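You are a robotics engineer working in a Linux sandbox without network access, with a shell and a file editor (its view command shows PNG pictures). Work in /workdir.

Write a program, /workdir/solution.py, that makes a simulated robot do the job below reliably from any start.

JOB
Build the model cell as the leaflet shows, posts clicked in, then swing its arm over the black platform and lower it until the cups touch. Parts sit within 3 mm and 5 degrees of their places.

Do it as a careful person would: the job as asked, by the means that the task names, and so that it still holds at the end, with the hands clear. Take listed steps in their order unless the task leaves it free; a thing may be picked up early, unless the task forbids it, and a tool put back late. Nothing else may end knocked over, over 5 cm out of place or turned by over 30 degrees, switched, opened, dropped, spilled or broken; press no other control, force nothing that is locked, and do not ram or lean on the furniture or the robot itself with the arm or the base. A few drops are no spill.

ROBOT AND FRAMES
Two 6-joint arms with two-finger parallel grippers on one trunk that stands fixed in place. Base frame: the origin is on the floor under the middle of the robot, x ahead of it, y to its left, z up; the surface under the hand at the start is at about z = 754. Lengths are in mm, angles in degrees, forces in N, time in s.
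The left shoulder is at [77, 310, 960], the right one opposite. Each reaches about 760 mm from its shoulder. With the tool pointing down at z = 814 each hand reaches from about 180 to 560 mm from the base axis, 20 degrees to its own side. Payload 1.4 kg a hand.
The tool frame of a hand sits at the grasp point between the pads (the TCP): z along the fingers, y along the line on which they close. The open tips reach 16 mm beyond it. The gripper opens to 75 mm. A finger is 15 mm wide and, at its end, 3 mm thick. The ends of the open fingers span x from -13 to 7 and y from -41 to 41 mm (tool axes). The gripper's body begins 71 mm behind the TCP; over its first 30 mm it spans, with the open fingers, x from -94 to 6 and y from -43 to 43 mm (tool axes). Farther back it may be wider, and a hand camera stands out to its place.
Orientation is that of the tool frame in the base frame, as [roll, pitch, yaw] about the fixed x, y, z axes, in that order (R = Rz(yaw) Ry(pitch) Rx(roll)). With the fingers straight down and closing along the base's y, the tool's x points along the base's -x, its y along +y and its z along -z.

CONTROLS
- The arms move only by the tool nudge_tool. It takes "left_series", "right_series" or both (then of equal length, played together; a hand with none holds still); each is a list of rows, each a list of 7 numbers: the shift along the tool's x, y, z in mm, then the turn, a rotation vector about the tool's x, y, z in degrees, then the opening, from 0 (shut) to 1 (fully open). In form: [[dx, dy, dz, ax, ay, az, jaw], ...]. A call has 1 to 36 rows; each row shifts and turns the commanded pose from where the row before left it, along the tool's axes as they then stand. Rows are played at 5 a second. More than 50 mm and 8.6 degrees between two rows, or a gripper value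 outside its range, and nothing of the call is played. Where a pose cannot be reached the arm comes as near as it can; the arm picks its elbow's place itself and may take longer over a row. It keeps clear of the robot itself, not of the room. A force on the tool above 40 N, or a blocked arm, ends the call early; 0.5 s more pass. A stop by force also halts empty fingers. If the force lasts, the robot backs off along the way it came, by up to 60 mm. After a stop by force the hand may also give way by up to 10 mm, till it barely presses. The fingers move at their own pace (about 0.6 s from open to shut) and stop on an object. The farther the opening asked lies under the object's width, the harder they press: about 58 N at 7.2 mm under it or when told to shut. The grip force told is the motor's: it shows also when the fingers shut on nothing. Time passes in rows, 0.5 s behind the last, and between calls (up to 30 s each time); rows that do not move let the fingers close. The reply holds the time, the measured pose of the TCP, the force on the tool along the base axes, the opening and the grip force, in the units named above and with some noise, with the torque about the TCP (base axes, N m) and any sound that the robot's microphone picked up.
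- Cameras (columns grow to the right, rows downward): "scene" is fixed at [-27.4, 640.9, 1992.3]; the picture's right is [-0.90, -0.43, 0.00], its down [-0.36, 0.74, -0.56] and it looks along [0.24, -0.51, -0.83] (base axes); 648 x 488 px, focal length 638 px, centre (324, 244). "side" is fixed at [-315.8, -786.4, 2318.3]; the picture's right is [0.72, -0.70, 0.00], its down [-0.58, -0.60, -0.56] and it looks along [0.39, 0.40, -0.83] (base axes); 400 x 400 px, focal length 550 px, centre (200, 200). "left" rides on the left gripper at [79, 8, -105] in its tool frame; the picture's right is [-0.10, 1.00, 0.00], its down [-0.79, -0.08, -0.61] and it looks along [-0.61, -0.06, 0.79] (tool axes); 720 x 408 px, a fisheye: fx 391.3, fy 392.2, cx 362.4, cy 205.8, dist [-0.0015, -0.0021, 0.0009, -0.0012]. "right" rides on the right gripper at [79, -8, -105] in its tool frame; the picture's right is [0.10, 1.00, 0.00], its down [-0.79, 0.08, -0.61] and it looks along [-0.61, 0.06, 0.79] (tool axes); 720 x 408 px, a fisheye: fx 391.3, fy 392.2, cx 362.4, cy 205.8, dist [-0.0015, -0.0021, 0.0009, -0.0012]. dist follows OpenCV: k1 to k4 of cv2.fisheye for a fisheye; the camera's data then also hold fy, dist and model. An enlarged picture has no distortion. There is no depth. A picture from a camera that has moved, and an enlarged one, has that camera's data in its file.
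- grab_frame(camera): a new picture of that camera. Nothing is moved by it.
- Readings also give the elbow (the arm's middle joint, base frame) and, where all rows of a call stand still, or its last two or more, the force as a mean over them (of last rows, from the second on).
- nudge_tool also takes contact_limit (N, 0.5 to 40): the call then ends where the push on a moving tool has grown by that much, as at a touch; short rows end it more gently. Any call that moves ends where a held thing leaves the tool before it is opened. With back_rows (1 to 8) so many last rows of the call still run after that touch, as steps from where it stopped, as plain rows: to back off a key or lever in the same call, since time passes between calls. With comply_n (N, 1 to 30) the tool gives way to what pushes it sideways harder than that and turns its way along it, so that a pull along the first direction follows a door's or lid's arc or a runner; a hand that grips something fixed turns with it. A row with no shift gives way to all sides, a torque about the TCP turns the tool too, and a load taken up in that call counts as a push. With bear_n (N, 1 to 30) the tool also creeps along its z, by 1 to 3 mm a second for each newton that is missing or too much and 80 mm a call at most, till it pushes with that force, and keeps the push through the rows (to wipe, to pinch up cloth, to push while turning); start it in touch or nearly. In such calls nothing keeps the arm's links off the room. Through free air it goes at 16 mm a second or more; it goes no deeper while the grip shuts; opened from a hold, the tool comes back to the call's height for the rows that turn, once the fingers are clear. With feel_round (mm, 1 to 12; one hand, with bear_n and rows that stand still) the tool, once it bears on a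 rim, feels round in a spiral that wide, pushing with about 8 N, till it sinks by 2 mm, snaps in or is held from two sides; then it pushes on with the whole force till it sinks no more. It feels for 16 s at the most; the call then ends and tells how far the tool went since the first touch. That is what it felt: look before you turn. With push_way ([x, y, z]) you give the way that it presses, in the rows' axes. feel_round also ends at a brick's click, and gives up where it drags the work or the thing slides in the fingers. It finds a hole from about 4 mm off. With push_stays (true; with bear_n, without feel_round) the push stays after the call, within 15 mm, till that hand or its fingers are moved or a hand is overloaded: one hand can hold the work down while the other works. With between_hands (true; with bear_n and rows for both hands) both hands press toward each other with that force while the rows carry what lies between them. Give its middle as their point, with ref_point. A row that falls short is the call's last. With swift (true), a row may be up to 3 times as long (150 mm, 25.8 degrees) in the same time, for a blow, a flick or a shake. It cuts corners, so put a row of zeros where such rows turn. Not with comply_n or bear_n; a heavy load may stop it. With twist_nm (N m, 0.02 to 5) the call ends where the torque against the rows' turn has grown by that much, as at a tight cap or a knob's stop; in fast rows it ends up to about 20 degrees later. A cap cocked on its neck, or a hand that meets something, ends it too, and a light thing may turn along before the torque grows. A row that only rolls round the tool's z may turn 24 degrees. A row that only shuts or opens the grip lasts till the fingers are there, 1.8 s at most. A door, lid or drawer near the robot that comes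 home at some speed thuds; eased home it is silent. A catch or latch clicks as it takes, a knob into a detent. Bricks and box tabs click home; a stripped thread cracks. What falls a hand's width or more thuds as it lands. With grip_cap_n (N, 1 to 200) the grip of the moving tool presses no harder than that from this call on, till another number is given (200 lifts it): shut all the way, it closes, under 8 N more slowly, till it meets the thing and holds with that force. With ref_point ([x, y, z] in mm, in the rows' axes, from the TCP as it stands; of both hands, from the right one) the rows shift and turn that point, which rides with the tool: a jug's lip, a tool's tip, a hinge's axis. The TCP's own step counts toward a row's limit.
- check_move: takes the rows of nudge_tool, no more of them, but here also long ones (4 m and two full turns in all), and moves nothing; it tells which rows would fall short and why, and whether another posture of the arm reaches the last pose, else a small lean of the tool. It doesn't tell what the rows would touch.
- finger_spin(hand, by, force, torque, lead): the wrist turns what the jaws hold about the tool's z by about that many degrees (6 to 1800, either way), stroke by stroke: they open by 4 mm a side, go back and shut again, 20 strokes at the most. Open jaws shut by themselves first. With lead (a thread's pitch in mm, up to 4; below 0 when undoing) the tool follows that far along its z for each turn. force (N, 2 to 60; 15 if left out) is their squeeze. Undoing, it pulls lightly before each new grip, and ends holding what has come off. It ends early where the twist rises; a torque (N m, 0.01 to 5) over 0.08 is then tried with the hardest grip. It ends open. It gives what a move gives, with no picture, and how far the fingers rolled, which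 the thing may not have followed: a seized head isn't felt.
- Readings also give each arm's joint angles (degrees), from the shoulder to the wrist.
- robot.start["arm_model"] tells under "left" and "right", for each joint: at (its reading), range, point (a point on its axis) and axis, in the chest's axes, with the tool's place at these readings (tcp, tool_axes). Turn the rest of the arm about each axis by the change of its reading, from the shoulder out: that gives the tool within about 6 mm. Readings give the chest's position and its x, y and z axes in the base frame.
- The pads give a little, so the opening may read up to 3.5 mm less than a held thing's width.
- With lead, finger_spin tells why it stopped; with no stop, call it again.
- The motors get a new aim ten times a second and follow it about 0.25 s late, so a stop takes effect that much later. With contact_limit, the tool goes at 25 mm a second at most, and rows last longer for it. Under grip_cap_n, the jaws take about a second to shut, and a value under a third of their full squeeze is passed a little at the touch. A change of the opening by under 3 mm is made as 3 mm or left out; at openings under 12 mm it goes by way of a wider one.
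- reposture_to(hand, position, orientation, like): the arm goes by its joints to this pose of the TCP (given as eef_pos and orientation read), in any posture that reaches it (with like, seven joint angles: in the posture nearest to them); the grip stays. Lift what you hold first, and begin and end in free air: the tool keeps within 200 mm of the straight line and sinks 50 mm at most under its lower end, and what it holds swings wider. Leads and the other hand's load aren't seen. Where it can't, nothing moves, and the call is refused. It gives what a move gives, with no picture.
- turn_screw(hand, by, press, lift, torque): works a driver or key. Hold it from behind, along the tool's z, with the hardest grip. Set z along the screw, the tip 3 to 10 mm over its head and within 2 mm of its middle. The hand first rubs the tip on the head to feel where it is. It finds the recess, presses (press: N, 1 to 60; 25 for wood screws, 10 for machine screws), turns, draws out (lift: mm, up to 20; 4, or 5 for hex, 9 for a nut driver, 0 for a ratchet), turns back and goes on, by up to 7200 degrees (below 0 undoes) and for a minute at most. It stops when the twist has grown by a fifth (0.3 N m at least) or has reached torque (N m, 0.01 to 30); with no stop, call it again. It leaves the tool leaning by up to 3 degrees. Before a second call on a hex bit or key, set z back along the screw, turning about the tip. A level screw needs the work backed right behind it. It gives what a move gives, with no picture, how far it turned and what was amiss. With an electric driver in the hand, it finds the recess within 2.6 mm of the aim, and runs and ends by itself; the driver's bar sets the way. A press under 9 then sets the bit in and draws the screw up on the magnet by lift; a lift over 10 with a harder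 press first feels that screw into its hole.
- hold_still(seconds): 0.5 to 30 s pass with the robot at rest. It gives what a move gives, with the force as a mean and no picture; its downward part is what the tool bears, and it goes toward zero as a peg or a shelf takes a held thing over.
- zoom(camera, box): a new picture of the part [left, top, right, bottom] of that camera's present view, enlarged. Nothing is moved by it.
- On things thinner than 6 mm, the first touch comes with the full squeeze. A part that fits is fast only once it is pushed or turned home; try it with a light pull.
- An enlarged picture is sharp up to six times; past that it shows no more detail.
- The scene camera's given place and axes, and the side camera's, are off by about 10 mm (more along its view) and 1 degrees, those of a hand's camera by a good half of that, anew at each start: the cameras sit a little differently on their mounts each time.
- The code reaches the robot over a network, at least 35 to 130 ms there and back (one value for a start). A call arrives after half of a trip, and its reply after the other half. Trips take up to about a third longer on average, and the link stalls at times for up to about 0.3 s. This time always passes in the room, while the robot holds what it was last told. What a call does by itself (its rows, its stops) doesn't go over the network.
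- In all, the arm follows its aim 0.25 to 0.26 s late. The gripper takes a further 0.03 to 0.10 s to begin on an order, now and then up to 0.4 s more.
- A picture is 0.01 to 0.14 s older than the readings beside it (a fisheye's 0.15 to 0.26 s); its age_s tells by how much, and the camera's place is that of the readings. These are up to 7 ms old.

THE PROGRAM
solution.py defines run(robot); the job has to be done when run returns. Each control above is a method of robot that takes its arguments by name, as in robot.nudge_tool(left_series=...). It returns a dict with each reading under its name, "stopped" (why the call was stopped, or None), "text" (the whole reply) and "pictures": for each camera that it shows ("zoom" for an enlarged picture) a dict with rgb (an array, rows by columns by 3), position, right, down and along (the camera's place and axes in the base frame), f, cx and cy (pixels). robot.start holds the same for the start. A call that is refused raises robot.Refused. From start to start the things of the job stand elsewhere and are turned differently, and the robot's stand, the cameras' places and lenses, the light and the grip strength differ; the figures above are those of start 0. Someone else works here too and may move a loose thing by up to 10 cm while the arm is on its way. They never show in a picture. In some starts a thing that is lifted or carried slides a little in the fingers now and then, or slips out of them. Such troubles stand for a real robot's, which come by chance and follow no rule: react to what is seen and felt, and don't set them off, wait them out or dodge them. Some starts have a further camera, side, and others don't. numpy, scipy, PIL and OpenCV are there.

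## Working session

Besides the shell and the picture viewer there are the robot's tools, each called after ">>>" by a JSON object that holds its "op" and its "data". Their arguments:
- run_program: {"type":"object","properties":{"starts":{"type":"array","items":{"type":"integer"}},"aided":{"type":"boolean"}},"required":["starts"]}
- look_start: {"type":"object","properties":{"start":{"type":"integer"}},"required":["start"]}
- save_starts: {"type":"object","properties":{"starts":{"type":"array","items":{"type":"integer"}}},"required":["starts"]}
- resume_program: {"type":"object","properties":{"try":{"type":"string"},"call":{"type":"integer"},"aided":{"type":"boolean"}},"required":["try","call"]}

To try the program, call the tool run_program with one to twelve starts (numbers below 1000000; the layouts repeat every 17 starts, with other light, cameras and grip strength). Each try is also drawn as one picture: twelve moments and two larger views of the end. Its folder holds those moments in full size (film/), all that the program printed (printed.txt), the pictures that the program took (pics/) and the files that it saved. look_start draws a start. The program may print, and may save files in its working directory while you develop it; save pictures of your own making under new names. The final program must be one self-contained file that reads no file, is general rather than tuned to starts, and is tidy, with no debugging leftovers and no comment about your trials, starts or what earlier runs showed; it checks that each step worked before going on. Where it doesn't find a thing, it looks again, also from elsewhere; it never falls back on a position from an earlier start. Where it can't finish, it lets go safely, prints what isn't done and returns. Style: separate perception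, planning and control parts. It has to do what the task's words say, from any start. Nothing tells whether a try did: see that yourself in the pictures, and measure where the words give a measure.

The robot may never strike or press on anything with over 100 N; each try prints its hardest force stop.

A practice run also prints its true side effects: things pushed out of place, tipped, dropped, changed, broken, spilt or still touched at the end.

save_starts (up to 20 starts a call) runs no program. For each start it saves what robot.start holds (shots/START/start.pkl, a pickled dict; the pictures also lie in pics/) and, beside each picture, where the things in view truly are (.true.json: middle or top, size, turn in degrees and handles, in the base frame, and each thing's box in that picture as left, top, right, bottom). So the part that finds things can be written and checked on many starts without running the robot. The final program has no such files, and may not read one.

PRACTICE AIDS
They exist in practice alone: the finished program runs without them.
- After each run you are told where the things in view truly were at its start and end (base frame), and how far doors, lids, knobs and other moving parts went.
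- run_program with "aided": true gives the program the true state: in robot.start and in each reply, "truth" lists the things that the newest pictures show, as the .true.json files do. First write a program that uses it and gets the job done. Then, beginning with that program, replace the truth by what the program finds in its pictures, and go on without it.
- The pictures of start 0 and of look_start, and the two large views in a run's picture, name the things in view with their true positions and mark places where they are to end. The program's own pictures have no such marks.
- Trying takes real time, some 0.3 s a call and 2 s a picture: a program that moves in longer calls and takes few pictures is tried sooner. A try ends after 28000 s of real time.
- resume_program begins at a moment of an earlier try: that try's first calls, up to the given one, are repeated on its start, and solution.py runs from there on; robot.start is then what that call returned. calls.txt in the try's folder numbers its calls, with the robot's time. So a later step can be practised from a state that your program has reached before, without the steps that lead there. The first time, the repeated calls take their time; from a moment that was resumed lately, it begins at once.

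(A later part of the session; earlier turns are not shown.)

View /workdir/v/m_049_start114.jpg

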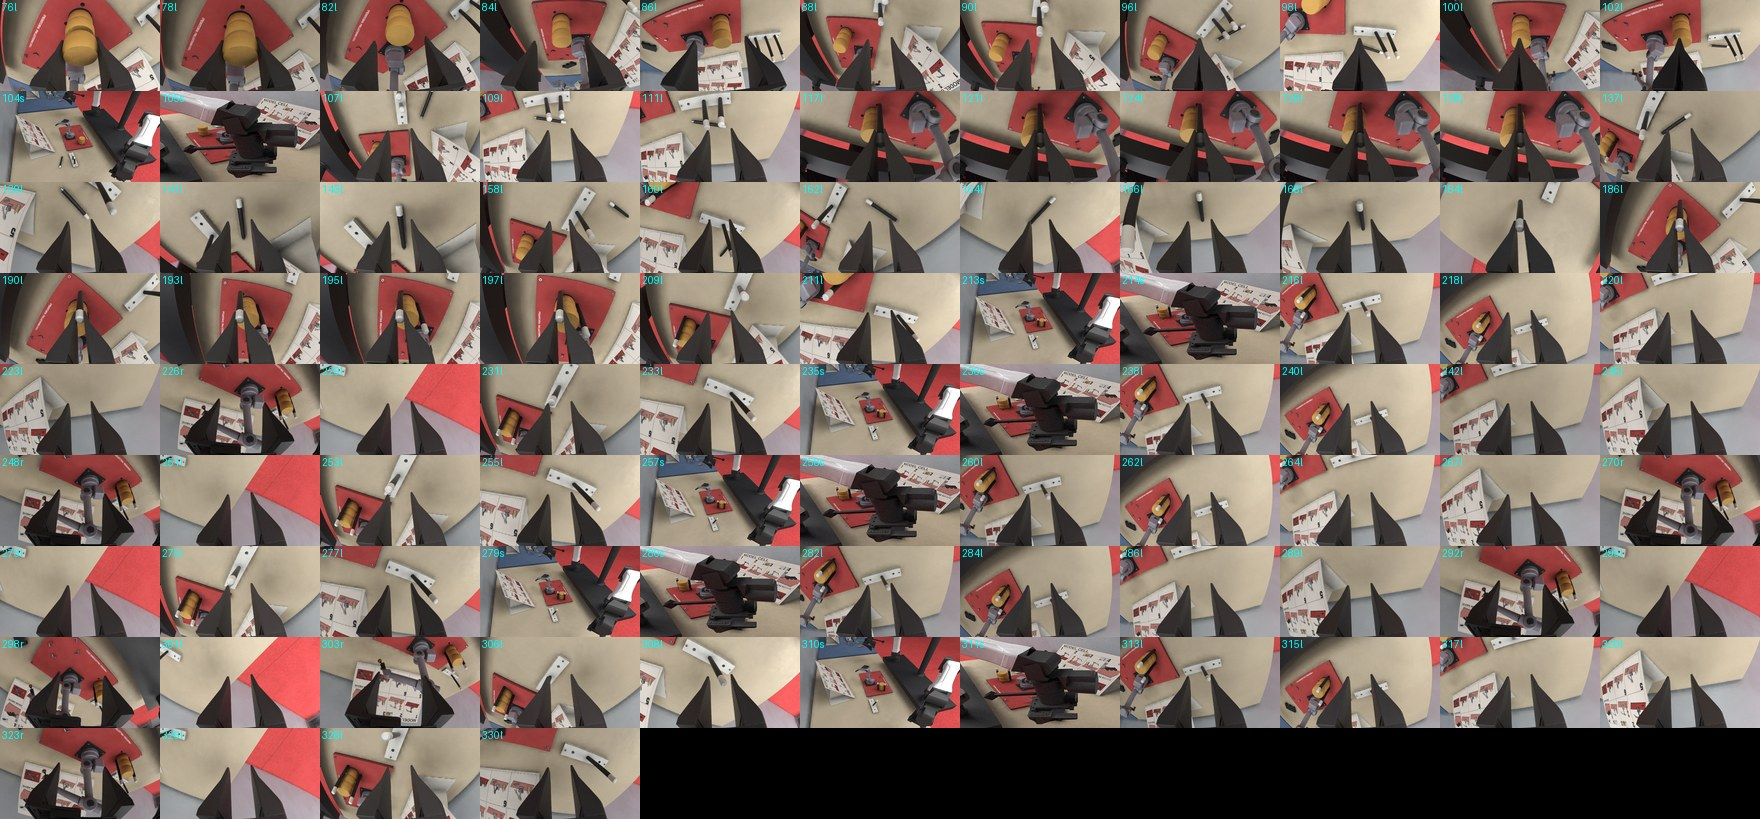

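View /workdir/runs/049_start114/film.png

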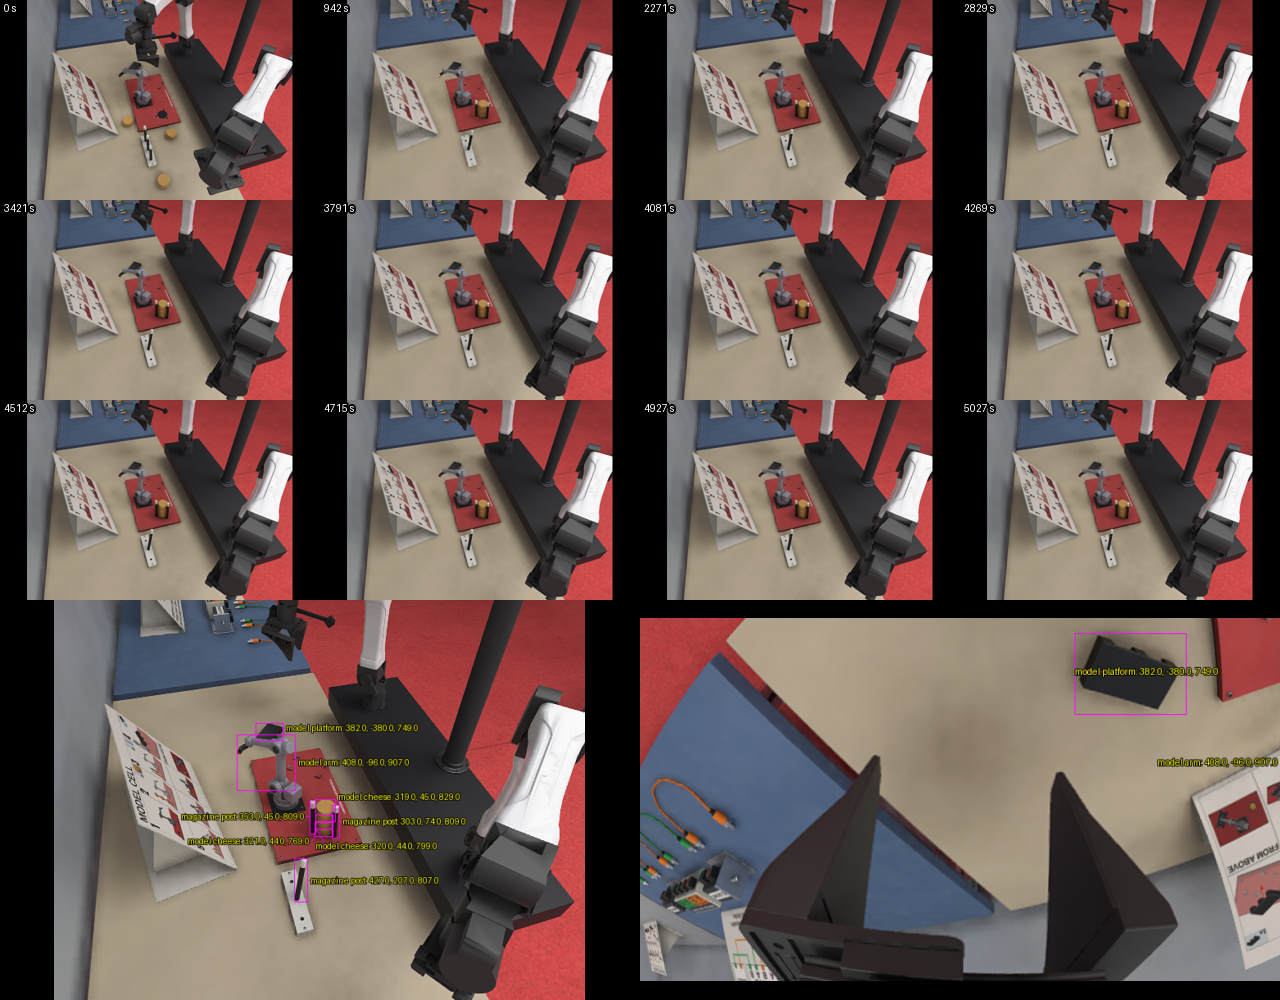

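```bash
cd /workdir && cat > t65.py <<'EOF'
import sys, glob, os
from PIL import Image, ImageDraw
run=sys.argv[1]; want=[int(a) for a in sys.argv[2:]]
calls=[int(l.split()[0]) for l in open(f'runs/{run}/calls.txt') if 'grab_frame' in l]
fs=[f for f in sorted(glob.glob(f'runs/{run}/pics/*.png'),key=lambda f:int(os.path.basename(f).split('_')[0])) if not os.path.basename(f).startswith('000')]
calls=calls[len(calls)-len(fs):]
P=dict(zip(calls,fs)); it=[(c,P[c]) for c in want]
W,H,C=480,272,3
im=Image.new('RGB',(W*C,H*((len(it)+C-1)//C)))
for i,(c,f) in enumerate(it):
    t=Image.open(f).convert('RGB').resize((W,H),Image.LANCZOS); ImageDraw.Draw(t).text((2,1),f"{c}",fill=(0,255,255))
    im.paste(t,(W*(i%C),H*(i//C)))
im.save('v/big.jpg',quality=88)
EOF
python3 t65.py 049_start114 98 111 137 139 141 143 158 160 162 209 211 216; sed -n 143,158p runs/049_start114/calls.txt | tr '\n' ';'
```

```text
143 279.2 s grab_frame;144 281.7 s nudge_tool;145 283.3 s nudge_tool;146 284.8 s nudge_tool;147 286.2 s nudge_tool;148 287.3 s nudge_tool;149 288.3 s nudge_tool;150 290.6 s nudge_tool;151 297.7 s nudge_tool;152 299.6 s nudge_tool;153 301.2 s nudge_tool;154 302.2 s nudge_tool;155 303.1 s nudge_tool;156 305.5 s nudge_tool;157 308.5 s nudge_tool;158 308.5 s grab_frame;
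```

View /workdir/v/big.jpg

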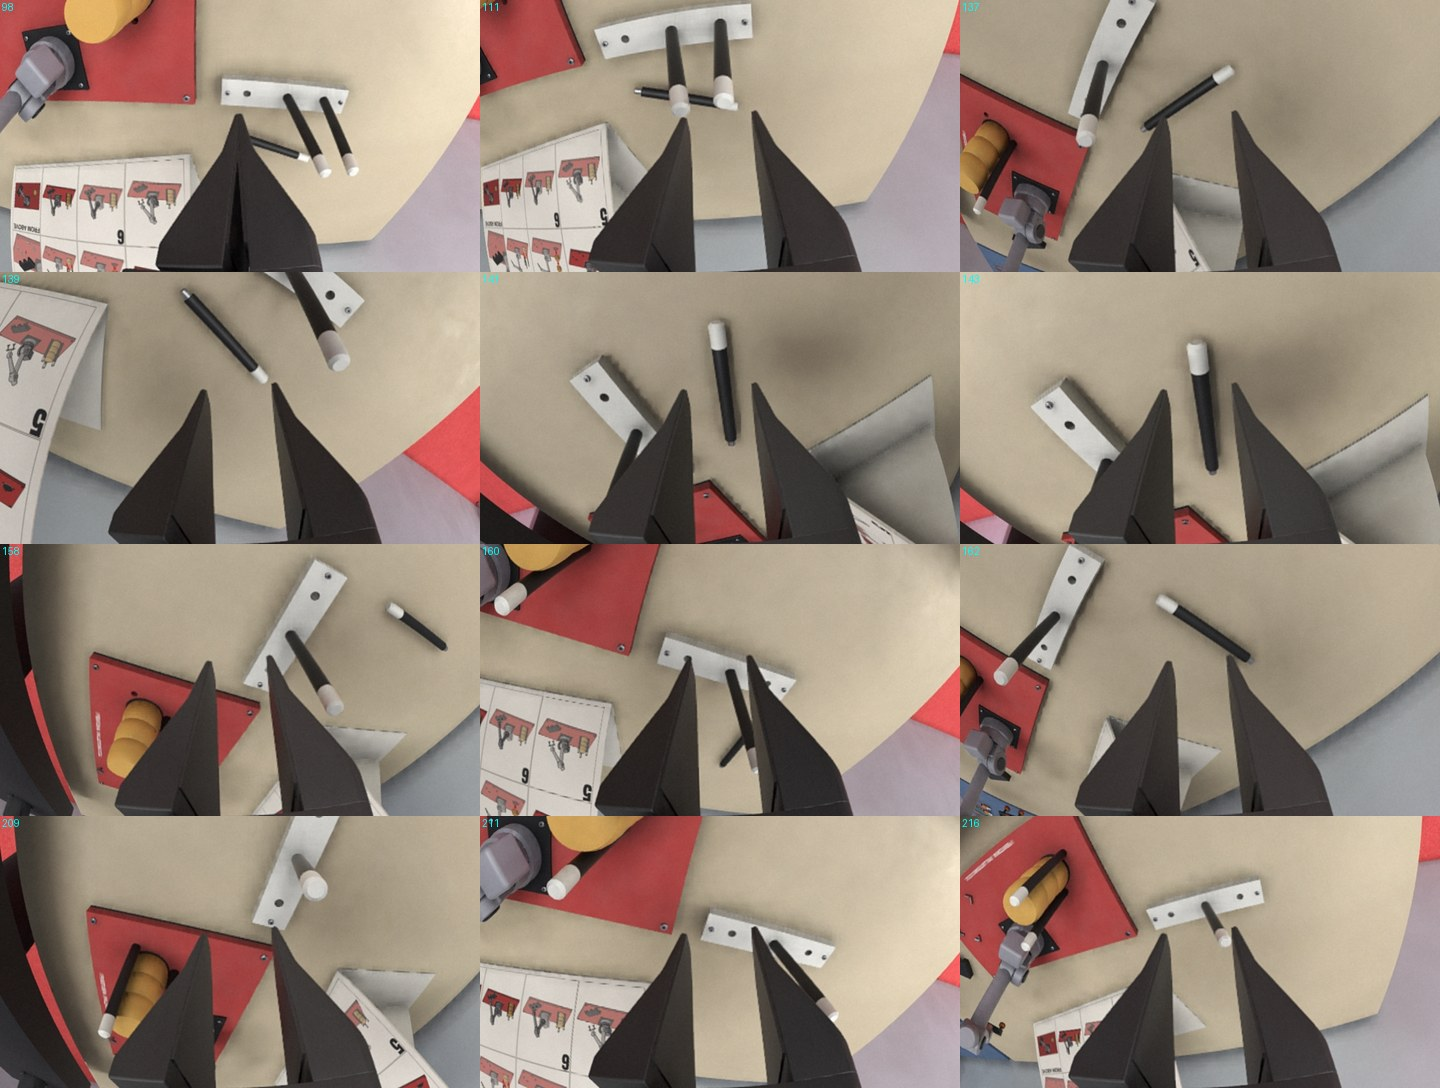

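```bash
cd /workdir && cat src/h_job.py src/j_job.py
```

```text
# ---------------------------------------------------------------------------------------------
# Control: looking about
# ---------------------------------------------------------------------------------------------

HANDS = ("left", "right")


class Lookout:
    """Takes the cameras where they are needed, and keeps the record of the bench true."""

    def __init__(self, robot):
        self.robot = robot
        self.bench = Bench()
        self.arms = self.bench.arms
        self.fixed = {}  # for each fixed camera, how much of the plate it has seen at best, and its pose by that

    def grab(self, name):
        return View(self.robot.grab_frame(camera=name)["pictures"][name])

    def glance(self, turned):
        """Views from all cameras, for which the hands rise and turn aside; they return to where they were."""
        def play(way):
            rows = [[0, 0, -10 * way, 0, 0, turned / 5 * way, 1]] * 5 + [[0, 0, 0, 0, 0, 0, 1]] * 2
            self.robot.nudge_tool(left_series=rows, right_series=rows)

        play(1)
        views = [self.grab(name) for name in self.robot.start["pictures"]]
        play(-1)
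        return views

    def find_cell(self):
        """Finds the plate, which defines the cell's frame, and places the arms by it."""
        views = {name: View(picture) for name, picture in self.robot.start["pictures"].items()}
        base = locate_base(list(views.values()))
        for turned in (40, -40):
            if base is None:
                base = locate_base(self.glance(turned))
        if base is None:
            raise Trouble("the red plate is not in view")
        for side in HANDS:
            self.arms.append(Arm(self.robot, side, base, views[side]))
            self.arms[-1].place_view(views[side], self.bench.solids(self.arms[-1]))

    def fixed_views(self):
        """New pictures from the fixed cameras, without the parts that the robot covers."""
        views = {name: self.grab(name) for name in self.robot.start["pictures"] if name not in HANDS}
        for name, view in views.items():
            fit = locate_roughly(view, self.arms[-1].calibration.base, self.bench.setting)
            count = fit.count if fit else 0
            if name not in self.fixed or count >= self.fixed[name][0]:
                self.fixed[name] = count, view.pose
            view.pose = self.fixed[name][1]
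            for solid in self.bench.robot_solids():
                view.hide(hull_points(solid._replace(radius=0.8 * solid.radius)))
        return list(views.values())

    def travel(self, arm, tool):
        planner = Planner(arm, self.bench.solids(arm))
        goal = planner.reach(tool)
        if goal is None:
            raise Trouble("a pose is out of reach")
        arm.follow(planner.route(arm.angles, goal))

    def look(self, arm):
        return arm.look(self.bench.solids(arm))

    def look_at(self, arm, point, turned=0, distance=300, lean=5):
        """Takes the hand to where it sees the point, about this far turned from the arm's line; None if it cannot."""
        planner = Planner(arm, self.bench.solids(arm))
        heading = heading_of(point - arm.foot) + turned
        options = sorted(product((0, 20, -20, 45, -45), (5, 20, -10, 35), (0, 50, -50, 100)),
                         key=lambda option: abs(option[0]) + abs(option[1] - lean) + abs(option[2]) / 3)
        for aside, leaning, farther in options:
            tool = looking_at(point, heading + aside, leaning, distance + farther)
            if (planner.room([tool]) or 0) > 35:
                self.travel(arm, tool)
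                return self.look(arm)
        return None

    def park(self, arm):
        """Folds the arm back to its own side."""
        outward = np.sign(arm.chain.points[0, 1])
        place = arm.chain.points[0] + 270 * level(45 * outward) + vec(0, 0, 40)
        tool = arm.calibration.base @ hand_pose(place, 35 * outward, 10)
        if norm(tool[:3, 3] - arm.tool[:3, 3]) > 25:
            self.travel(arm, tool)

    def get_bearings(self):
        """Calibrates both arms by looks at the plate, and takes stock of the table."""
        self.find_cell()
        views = self.fixed_views()
        self.bench.fixtures = [leaflet_solid(pose) for pose in spot_leaflet(views, Floor((200, 0), 330, 600))]
        self.bench.take_stock(views)
        views = []
        for arm in reversed(self.arms):
            side = np.sign(arm.foot[1] - np.mean([other.foot[1] for other in self.arms]))
            for y, turned, distance in ((100, 0, 340), (120, 35, 280), (110, -35, 280), (250, -15 * side, 340)):
                views.append(self.look_at(arm, vec(-60, side * y, 0), turned, distance))
            if len(arm.calibration.sightings) < 3:
                raise Trouble(f"the {arm.side} hand's camera does not find the plate")
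            self.park(arm)
        views = [view for view in views if view]
        self.see_model(views)
        views += self.fixed_views()
        self.bench.things = []
        self.bench.fixtures = [leaflet_solid(pose) for pose in spot_leaflet(views, Floor((200, 0), 330, 600))]
        self.bench.take_stock(views)
        self.bench.fixtures += [placed_at(post.pose, [RACK])[0] for post in self.bench.loose(POST)]

    def make_way(self, arm=None):
        """Parks the arms, but for one."""
        for other in self.arms:
            if other is not arm:
                self.park(other)

    def views_of(self, point, distance, turns, lean=5):
        """Pictures of a point from the nearer hand, taken from several sides."""
        for arm in sorted(self.arms, key=lambda arm: norm(arm.foot - point)):
            self.make_way(arm)
            views = [view for view in (self.look_at(arm, point, turned, distance, lean) for turned in turns) if view]
            if views:
                return arm, views
        raise Trouble("no hand can look at a place")

    def search(self, kind):
        """The loose parts of a kind, however they rest; where none is known, it looks again and then from elsewhere."""
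        bench, kinds = self.bench, akin(kind)
        if not bench.loose(*kinds):
            self.make_way()
            bench.take_stock(self.fixed_views())
        points = plan_search(bench)
        for turned, point in product((0, 40, -40), points):
            if bench.loose(*kinds):
                break
            if point is points[0]:
                bench.mistaken.clear()
            with suppress(Trouble):
                bench.take_stock(self.views_of(point, 360, [turned])[1])
        if not bench.loose(*kinds):
            raise Missing(f"no {kind.name} is to be seen")
        return bench.loose(*kinds)

    def sight(self, arm, thing, views=None, wide=False):
        """Measures a resting part, by default in a new picture; False if it is not there."""
        views = views or [self.look(arm)]
        others = [carry(other.pose, CHEESE.corners) for other in self.bench.things if other.kind is CHEESE and other is not thing]
        found = measure_resting([view.without(others) for view in views], thing,
                                Obstacles(self.bench.solids(arm, thing) + GROUND), wide)
        if found:
            thing.kind, thing.pose = found.kind, found.pose
        if wide:
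            self.bench.take_stock(views)
        return bool(found) and thing in self.bench.things

    def survey(self, thing):
        """Measures from two sides a toppled post, or a part on the plate's edge, as it may be tilted; False if it is not there."""
        if thing.kind is not LYING_POST and not np.ptp(ground_under(carry(thing.pose, thing.kind.corners))):
            return thing in self.bench.things
        arm, views = self.views_of(thing.middle, 280, (-45, 45))
        return self.sight(arm, thing, views, wide=True)

    def see_tool(self, view, arm):
        return view.pose @ inverse(arm.calibration.mount)

    def see_load(self, arm):
        """Measures the held part in a new picture and returns its pose in the cell."""
        load, view = arm.load, self.look(arm)
        if load.kind is not PLATFORM:
            view.hidden[:] = 0
        for hole in self.bench.holes if load.kind is POST else ():
            view.hide(hole + ring(HOLE_RADIUS + 1, 0))
        tool = self.see_tool(view, arm)
        pose = measure_held(view, load.kind, tool @ load.pose, Obstacles(self.bench.solids(arm) + GROUND))
        if pose is None or not arm.holding:
            raise Trouble(f"the {load.kind.name} is not in the hand")
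        load.pose = inverse(tool) @ pose
        return pose

    def see_model(self, views):
        """Measures the model arm's setting, searching its whole range where it is not as expected."""
        everywhere = [vec(*setting) for setting in product(range(-20, 90, 10), range(0, 45, 10))]
        for guesses, sigma in (([self.bench.setting], 3), (everywhere, 6)):
            setting = measure_model(views, guesses, sigma)
            if setting is not None:
                self.bench.setting = setting
                return
        raise Trouble("the model arm is not to be seen")


# ---------------------------------------------------------------------------------------------
# The job
# ---------------------------------------------------------------------------------------------

MOST_MISHAPS, MOST_SEARCHES = 12, 2
LAYERS = [frame(DISC + (layer + 0.5) * CHEESE_HEIGHT * UP) for layer in range(KIT[akin(CHEESE)])]


class Job(Handler):
    """The leaflet's steps. Each does one piece of its work if any is left, and returns whether it is complete."""

    def __init__(self, robot):
        super().__init__(robot)
        self.landings = 0  # how often the cups were felt to land since the last swing

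    def check_stack(self):
        """Counts the cheeses on the disc from two sides; one that is out of place is loose, with those above it."""
        arm, views = self.views_of(DISC + 45 * UP, 260, (-40, 40), lean=20)
        stack = [Thing(CHEESE, layer) for layer in LAYERS]
        others = [thing for thing in self.bench.things if thing.kind is not CHEESE or norm((thing.place - DISC)[:2]) > 20]
        self.bench.things = others + stack
        while stack and not (self.sight(arm, stack[-1], views) and abs(stack[-1].place[2] - LAYERS[len(stack) - 1][2, 3]) < 8):
            self.bench.things.remove(stack.pop())
        sound, tolerance = True, 8 if self.bench.built(POST) else 2.3  # the posts centre a stack as they go in
        for cheese in stack:
            self.sight(arm, cheese, views)
            cheese.built = sound = sound and norm((cheese.place - DISC)[:2]) < tolerance
        self.bench.take_stock(views)

    def stack_cheeses(self):
        def strays():
            near = [cheese for cheese in self.bench.loose(*akin(CHEESE)) if norm((cheese.place - DISC)[:2]) < 62]
            return sorted(near, key=lambda cheese: -cheese.place[2])

        missing = LAYERS[len(self.bench.built(CHEESE)):]
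        if missing and len(strays()) > 1:
            for aside in self.free_places(CHEESE)[:1]:
                self.set_down(self.fetch(lambda: strays()[:1], aside, 25 * UP), aside, 8)
        elif missing:
            arm = self.fetch(lambda: strays() or self.search(CHEESE), missing[0], 25 * UP)
            cheese = self.set_down(arm, missing[0], 1.0)
            cheese.built = self.sight(arm, cheese) and norm((cheese.place - missing[0][:3, 3]) / (1, 1, 3)) < 1.8
            if len(missing) == 1 or not cheese.built:
                self.check_stack()
        return not missing

    def fit_posts(self):
        for hole in HOLES:
            post = next((thing for thing in self.bench.things if thing.kind is POST and norm(thing.place - hole) < 6), None)
            if post is None:
                outward = unit(hole - DISC)
                arm = self.fetch(lambda: self.search(POST), frame(hole), post_approach(outward))
                self.gauge_post(arm, hole, outward)
                arm.clicked = False
                self.set_in_hole(arm, hole, outward)
                if not arm.clicked:
                    arm.press()
                if not arm.clicked and norm(self.see_load(arm)[:3, 3] - hole) > 7:
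                    raise Trouble("a post has missed its hole")
                self.leave(arm, frame(hole)).built = arm.clicked
                return False
            if not post.built:
                if not any(self.press_cap(post) for _ in range(3)):
                    print("A post was pressed hard, but was not heard to click.")
                post.built = True
        return True

    def seat_platform(self):
        if not self.bench.built(PLATFORM):
            seat = upright(NEST + PLATFORM_SIZE[2] / 2 * UP, NEST_HEADING + 90)
            arm = self.fetch(lambda: self.search(PLATFORM), seat, 30 * UP)
            seat = self.put(arm, seat, 30 * UP, 15 * UP, 3, 3.5, lambda place: place[2] < PLATFORM_SIZE[2] / 2 + 2.5)
            arm.move(arm.tool)
            platform = self.leave(arm, seat)
            seen = self.sight(arm, platform)
            if not seen:
                arm, views = self.views_of(NEST, 260, (-40, 40))
                seen = self.sight(arm, platform, views)
            miss = step_between(platform.pose, seat)
            platform.built = seen and norm(miss[3:]) < 2.5 and norm(miss[:3]) < 3 * DEG
        return bool(self.bench.built(PLATFORM))

    def swing_arm(self):
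        swing, rise = self.bench.setting
        if abs(swing) > 2.5:
            self.landings = 0
            self.turn_model(SWING, vec(0, rise))
            return False
        return True

    def lower_arm(self):
        rise = self.bench.setting[RISE]
        if not self.landings or rise > 1.75 * self.landings:
            self.landings = self.landings + 1 if self.turn_model(RISE, vec(0, min(0.5, rise - 1))) else 0
            return False
        return True

    def free_hands(self):
        """Puts down what is still held; returns the places over which something was lost."""
        lost = []
        for arm in self.arms:
            if arm.holding:
                self.put_back(arm)
            if arm.load:
                lost.append(arm.tool[:3, 3] * (1, 1, 0))
                arm.load = None
            if 3 < arm.width and arm.opening == 0:
                arm.release(min(arm.width + 24, JAW_SPAN))
                arm.move(drawn_back(arm.tool, 60))
        return lost

    def recover(self):
        """Frees the hands after a mishap and finds out what it has changed."""
        for place in self.free_hands():
            self.bench.missed = place
            self.bench.take_stock(self.views_of(place, 320, (-30, 30))[1])
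        if len(self.bench.built(POST)) < len(HOLES):
            self.check_stack()
        self.make_way()
        self.bench.take_stock(self.fixed_views())


def run(robot):
    job = Job(robot)
    steps = [("stack the cheeses", job.stack_cheeses), ("click the posts in", job.fit_posts),
             ("seat the platform", job.seat_platform), ("swing the arm", job.swing_arm), ("lower the arm", job.lower_arm)]
    left, mishaps = steps, []
    try:
        job.get_bearings()
        for _ in range(50):
            try:
                left = list(steps)
                while left and left[0][1]():
                    left.pop(0)
            except (Trouble, robot.Refused) as mishap:
                mishaps.append(mishap)
                if len(mishaps) > MOST_MISHAPS or sum(isinstance(past, Missing) for past in mishaps) == MOST_SEARCHES:
                    raise
                with suppress(Trouble):
                    job.recover()
            if not left:
                break
    except (Trouble, robot.Refused) as mishap:
        print("Stopped:", mishap)
    with suppress(Trouble, robot.Refused):
        job.free_hands()
    for arm in job.arms:
        with suppress(Trouble, robot.Refused):
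            job.park(arm)
    print("Not done: " + ", ".join(name for name, _ in left) if left else "The cell is built and its arm is lowered.")
```

```bash
cd /workdir && cat src/i_handling.py
```

```text
# ---------------------------------------------------------------------------------------------
# Control: handling the parts and the model arm
# ---------------------------------------------------------------------------------------------

LANDING_PUSH = 18.0  # more than the friction in the model's joints and in the robot's


class Handler(Lookout):
    def __init__(self, robot):
        super().__init__(robot)
        self.misjudged = 0.0  # how much more the model arm's swing was seen to be than the hand on it told

    def pick(self, thing, plan):
        """Takes a part from where it lies; False if it was not there, or had to be laid down again for a better grip."""
        arm, kind, grip = plan.arm, thing.kind, plan.grip

        def grasp(back=0):
            turned = heading_of((inverse(thing.pose) @ plan.pose)[:, 0])
            return backed_off(thing.pose @ upright((0, 0, 0), turned - wrap(turned, kind.period)) @ grip, back)

        self.make_way(arm)
        arm.opening = plan.opening
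        self.travel(arm, grasp(HOVER))
        if not self.sight(arm, thing, wide=True):
            self.bench.dismiss(thing)
            self.bench.missed = thing.place
            return False
        planner = Planner(arm, self.bench.solids(arm, thing))
        miss = step_between(arm.tool, grasp(HOVER))
        if thing.kind is not kind or norm(miss[3:]) > 50 or norm(miss[:3]) > 25 * DEG or (planner.room([grasp()]) or 0) < 2:
            return False
        arm.move(grasp(HOVER), grasp(42))
        before, hidden = thing.place, planner.sees(arm.tool, carry(thing.pose, kind.spheres[:, :3])) < 0.5
        if not (self.sight(arm, thing) or hidden) or norm(thing.place - before) > 6:
            arm.move(backed_off(arm.tool, 40))
            return False
        arm.move(grasp(25), grasp(8), grasp(3), grasp())
        arm.settle(grasp(), 1.5)
        arm.shut()
        if abs(arm.width + 1.5 - kind.width(grip)) > 5:
            arm.release(plan.opening)
            arm.move(grasp(42))
            return False
        self.bench.things.remove(thing)
        self.bench.vacated.append(thing)
        arm.load = Load(kind, shifted(inverse(grip), carry(inverse(arm.tool), grasp()[:3, 3]) * (1, 0, 1)), arm.width)
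        arm.move(shifted(arm.tool, kind.lift * UP), step=10)
        if not plan.direct and not (kind is LYING_POST and self.stand_up(arm)):
            self.lay_aside(arm)
            return False
        if kind is not POST:  # in the rack, the next post may hide its foot
            self.see_load(arm)
        return True

    def stand_up(self, arm):
        """Lets the table turn a post that is held crosswise, in a light grip; False if there is no room for that."""
        plan = plan_uprighting(self.bench, arm)
        if plan:
            tools, post = plan
            self.travel(arm, shifted(tools[0], 25 * UP))
            arm.move(tools[0], step=5)
            arm.shut(force=10)
            arm.move(*tools[1:], step=6)
            for _ in range(2):  # the friction of the pads holds the hand up
                arm.correct(tools[-1], most_lead=20)
            arm.shut()
            arm.load = Load(POST, inverse(tools[-1]) @ post, arm.width)
            arm.move(shifted(arm.tool, POST.lift * UP), step=10)
        return bool(plan)

    def lay_aside(self, arm):
        """Puts the held part down in the open, where it can be gripped as it should be."""
        pose, kind = plan_laying(self.bench, arm), arm.load.kind
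        tool = pose @ inverse(arm.load.pose)
        self.travel(arm, shifted(tool, 40 * UP))
        arm.move(shifted(tool, 8 * UP), shifted(tool, 3 * UP), tool)
        arm.settle(tool, 2, rounds=2)
        arm.release(min(arm.width + 16, JAW_SPAN))
        flat = Thing(CHEESE, frame((*pose[:2, 3], TABLE_Z + CHEESE_HEIGHT / 2)))
        self.bench.things.append(flat if kind is ROLLED_CHEESE else Thing(kind, pose))
        arm.move(drawn_back(tool, 50), step=8)

    def fetch(self, find, goal, approach):
        """Picks up the nearest of the parts that find() gives, in a grip that suits the goal; returns the arm."""
        for _ in range(8):
            things = sorted(find(), key=lambda thing: (thing.kind.fallen, norm(thing.place - goal[:3, 3])))
            plans = ((thing, plan_transfer(self.bench, thing, goal, approach)) for thing in things if self.survey(thing))
            thing, plan = next((pair for pair in plans if pair[1]), (None, None))
            if not plan:
                self.bench.dismiss(*things)
            elif self.pick(thing, plan):
                return plan.arm
            else:
                thing.failed += ((plan.arm.side, plan.lean),)
        raise Trouble("no part for the next step could be picked up")

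    def bring(self, arm, goal, approach, hover):
        """Carries the held part by way of one offset from the goal to another; returns the goal as it is turned."""
        kind = arm.load.kind
        put = plan_put(arm, Planner(arm, self.bench.solids(arm), kind.opening), kind, inverse(arm.load.pose), goal, approach)
        if not put:
            raise Trouble(f"the {kind.name} cannot be put down as it is held")
        self.travel(arm, shifted(put.pose, approach) @ inverse(arm.load.pose))
        tool = shifted(put.pose, hover) @ inverse(self.see_load(arm)) @ arm.tool
        arm.move(nudged(tool, 0.2 * step_between(tool, arm.tool)), tool, step=6)
        arm.settle(tool, 3, rounds=1)
        return put.pose

    def sink(self, arm, see, goal, rock, done, tries=4):
        """Sets what is seen down lightly, each time nearer to a goal just under its place; lifts it if that fails."""
        seen, clear = see(arm), 0.0
        for _ in range(tries):
            miss, aimed, held = step_between(seen, goal), arm.aimed, inverse(arm.tool) @ seen
            low = nudged(seen, miss * (0.7, 0.7, 0.7, 0.55, 0.55, 0)) @ inverse(seen) @ aimed
            low[2, 3] = arm.tool[2, 3] + miss[5]
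            down = [shifted(low, height * UP) for height in (11, 8, 5.5, 3.5, 1.5, 0)]
            around = [shifted(low, rock * level(heading)) for heading in (0, 180, 90, 270) if rock]
            arm.move(shifted(aimed, clear * UP), *down, *around, low)
            seen, clear = see(arm), 7.0
            if done(seen[:3, 3]) and abs((arm.tool @ held - seen)[2, 3]) < 2.5:
                return True
            if norm((arm.aimed - arm.tool)[:2, 3]) > 11 or seen[2, 3] - goal[2, 3] > 20:
                break
        arm.move(arm.tool, shifted(arm.tool, 16 * UP), step=5)
        return False

    def put(self, arm, goal, approach, hover, depth, rock, done):
        """Brings the held part and sinks it until it is done; a fresh start from above shows anew how it is held."""
        for _ in range(4):
            pose = self.bring(arm, goal, approach, hover)
            if self.sink(arm, self.see_load, shifted(pose, -depth * UP), rock, done):
                return pose
        raise Trouble(f"the {arm.load.kind.name} does not go into its place")

    def set_down(self, arm, goal, tolerance):
        """Sets the held part on a flat place, within a tolerance; returns the part."""
        pose = self.put(arm, goal, 25 * UP, 10 * UP, 2, 0, lambda place: norm((place - goal[:3, 3])[:2]) < tolerance)
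        return self.leave(arm, shifted(pose, (arm.tool @ arm.load.pose - pose)[:3, 3] * (1, 1, 0)))

    def gauge_post(self, arm, hole, outward):
        """Rests the held post on the plate beside a hole, which tells how far from the camera it is held."""
        self.bring(arm, frame(hole), post_approach(outward), 20 * UP + 14 * outward)
        arm.push(5, shifted(arm.tool, (PEG_LENGTH - (arm.tool @ arm.load.pose)[2, 3]) * UP))
        seen = self.see_load(arm)
        tool = seen @ inverse(arm.load.pose)
        arm.load.pose = inverse(tool) @ propped(seen, (tool @ arm.calibration.mount)[:3, 3])
        arm.move(arm.tool, shifted(arm.tool, 12 * UP), step=6)

    def set_in_hole(self, arm, hole, outward):
        """Brings the held post to a hole from the side that is free, and lets its peg sink in."""
        self.put(arm, frame(hole), post_approach(outward), 17 * UP + 3.5 * outward, -3, 3.5, lambda place: place[2] < 7)

    def let_go(self, arm):
        kind = arm.load.kind
        arm.release(kind.opening)
        arm.move(shifted(arm.tool, min(kind.lift, 50) * UP))

    def leave(self, arm, pose):
        """Lets go of the held part at this pose, and returns it."""
        thing = Thing(arm.load.kind, pose)
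        self.bench.things.append(thing)
        self.let_go(arm)
        return thing

    def free_places(self, kind):
        """Poses off the plate from which such parts were taken, and where nothing stands now."""
        return [old.pose for old in reversed(self.bench.vacated) if old.kind is kind and ground_under(old.place) < 0
                and all(norm((old.place - thing.place)[:2]) > kind.opening for thing in self.bench.things)]

    def put_back(self, arm):
        """Returns the held part to a free place, or else lowers it until it touches."""
        kind = arm.load.kind
        arm.move(shifted(arm.tool, 25 * UP), step=8)
        for pose in self.free_places(kind):
            with suppress(Trouble):
                if kind is not POST:
                    return self.set_down(arm, pose, 8)
                self.set_in_hole(arm, pose[:3, 3], 0 * UP)
                return self.leave(arm, pose)
            if not arm.holding:
                return None
        arm.play(poses_between(arm.aim, shifted(arm.aim, -200 * UP), 5, 4), contact_limit=6)
        return self.let_go(arm)

    def press_cap(self, post):
        """Presses a post that stands in its hole with the shut fingertips; returns whether it clicked."""
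        plan = plan_transfer(self.bench, post, post.pose, 30 * UP)
        if not plan:
            raise Trouble("a post cannot be reached")
        arm, cap = plan.arm, shifted(plan.pose, (POST_HEIGHT + 1.5) * UP)
        tip = inverse(hand_pose((0, 0, 0), 0, plan.lean) @ frame((np.clip(0.4 * plan.lean, -4, 4), 0, -FINGER_TIP[0][2])))
        self.make_way(arm)
        arm.opening, arm.clicked = 0.0, False
        self.travel(arm, shifted(cap, 30 * UP) @ inverse(tip))
        if not self.sight(arm, post) or norm(post.place - plan.pose[:3, 3]) > 6:
            self.bench.things.remove(post)
            raise Trouble("a post does not stand in its hole")
        post.pose = plan.pose
        arm.move(shifted(cap, 15 * UP) @ inverse(tip))
        if self.sink(arm, lambda arm: self.see_tool(self.look(arm), arm) @ tip, shifted(cap, -4 * UP), 0,
                     lambda place: norm((place - cap[:3, 3])[:2]) < 1.3, tries=8):
            arm.press()
        arm.move(shifted(arm.tool, 8 * UP), shifted(arm.tool, 25 * UP))
        return arm.clicked

    def steer(self, plan, joint):
        """Turns the gripped model arm to the plan's end or onto something; the command leads by what its friction takes."""
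        arm, bench = plan.arm, self.bench
        pose, command = model_pose(bench.setting), bench.setting
        grip, held = inverse(pose) @ arm.aimed, carry(inverse(arm.tool) @ pose, plan.point) * (1, 0, 1)
        way, moved = np.sign(plan.end - command)[joint], np.inf

        def felt():
            return model_setting(plan.point, carry(arm.tool, held)) + (self.misjudged, 0)

        bench.setting = felt()
        for _ in range(20):
            left = plan.end - bench.setting
            touching = joint == RISE and bench.setting[RISE] < 3 and moved < 0.2
            if left[joint] * way < 0.2 or touching or norm(command - bench.setting) > 20:
                break
            step = np.clip(0.7 * left, -12, 12)
            step[joint] = way * max(way * step[joint], 0.7)
            arm.move(*(model_pose(s) @ grip for s in np.linspace(command, command + step, 6)[1:]))
            command, moved = command + step, abs(felt() - bench.setting)[joint]
            bench.setting = felt()

    def bear_down(self, arm):
        """Lowers the gripped model arm until it yields no more or pushes back; returns whether it came to rest on something."""
        heights = [np.inf, arm.tool[2, 3]]
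        for _ in range(7):
            arm.move(shifted(arm.aimed, -3 * UP), step=1.5)
            heights.append(arm.tool[2, 3])
            if heights[-3] - heights[-1] < 0.8 or norm(arm.force) > LANDING_PUSH:
                return True
        return False

    def turn_model(self, joint, goal):
        """Grips the model's forearm, takes it towards a setting and lets go; returns whether its cups were felt to land."""
        plan = plan_handhold(self.bench, goal)
        if not plan:
            raise Trouble("the model arm cannot be gripped")
        arm = plan.arm

        def grasp(back=0):
            return drawn_back(model_pose(self.bench.setting) @ plan.grip, back)

        self.make_way(arm)
        arm.opening = MODEL_OPENING
        self.travel(arm, grasp(HOVER))
        self.see_model([self.look(arm)])
        arm.move(grasp(40), grasp(10), grasp(3), grasp())
        arm.settle(grasp(), 2)
        arm.shut()
        self.steer(plan, joint)
        landed = joint == RISE and self.bench.setting[RISE] < 3.5 and self.bear_down(arm)
        arm.move(shifted(arm.tool, -2.5 * landed * UP))
        arm.release(MODEL_OPENING)
        arm.move(grasp(20), grasp(HOVER))
        felt = self.bench.setting[SWING] - self.misjudged
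        self.see_model(self.views_of(carry(model_pose(self.bench.setting), WRIST), 250, (-35, 35))[1])
        self.misjudged = np.clip(self.bench.setting[SWING] - felt, -3, 3)
        return landed
```

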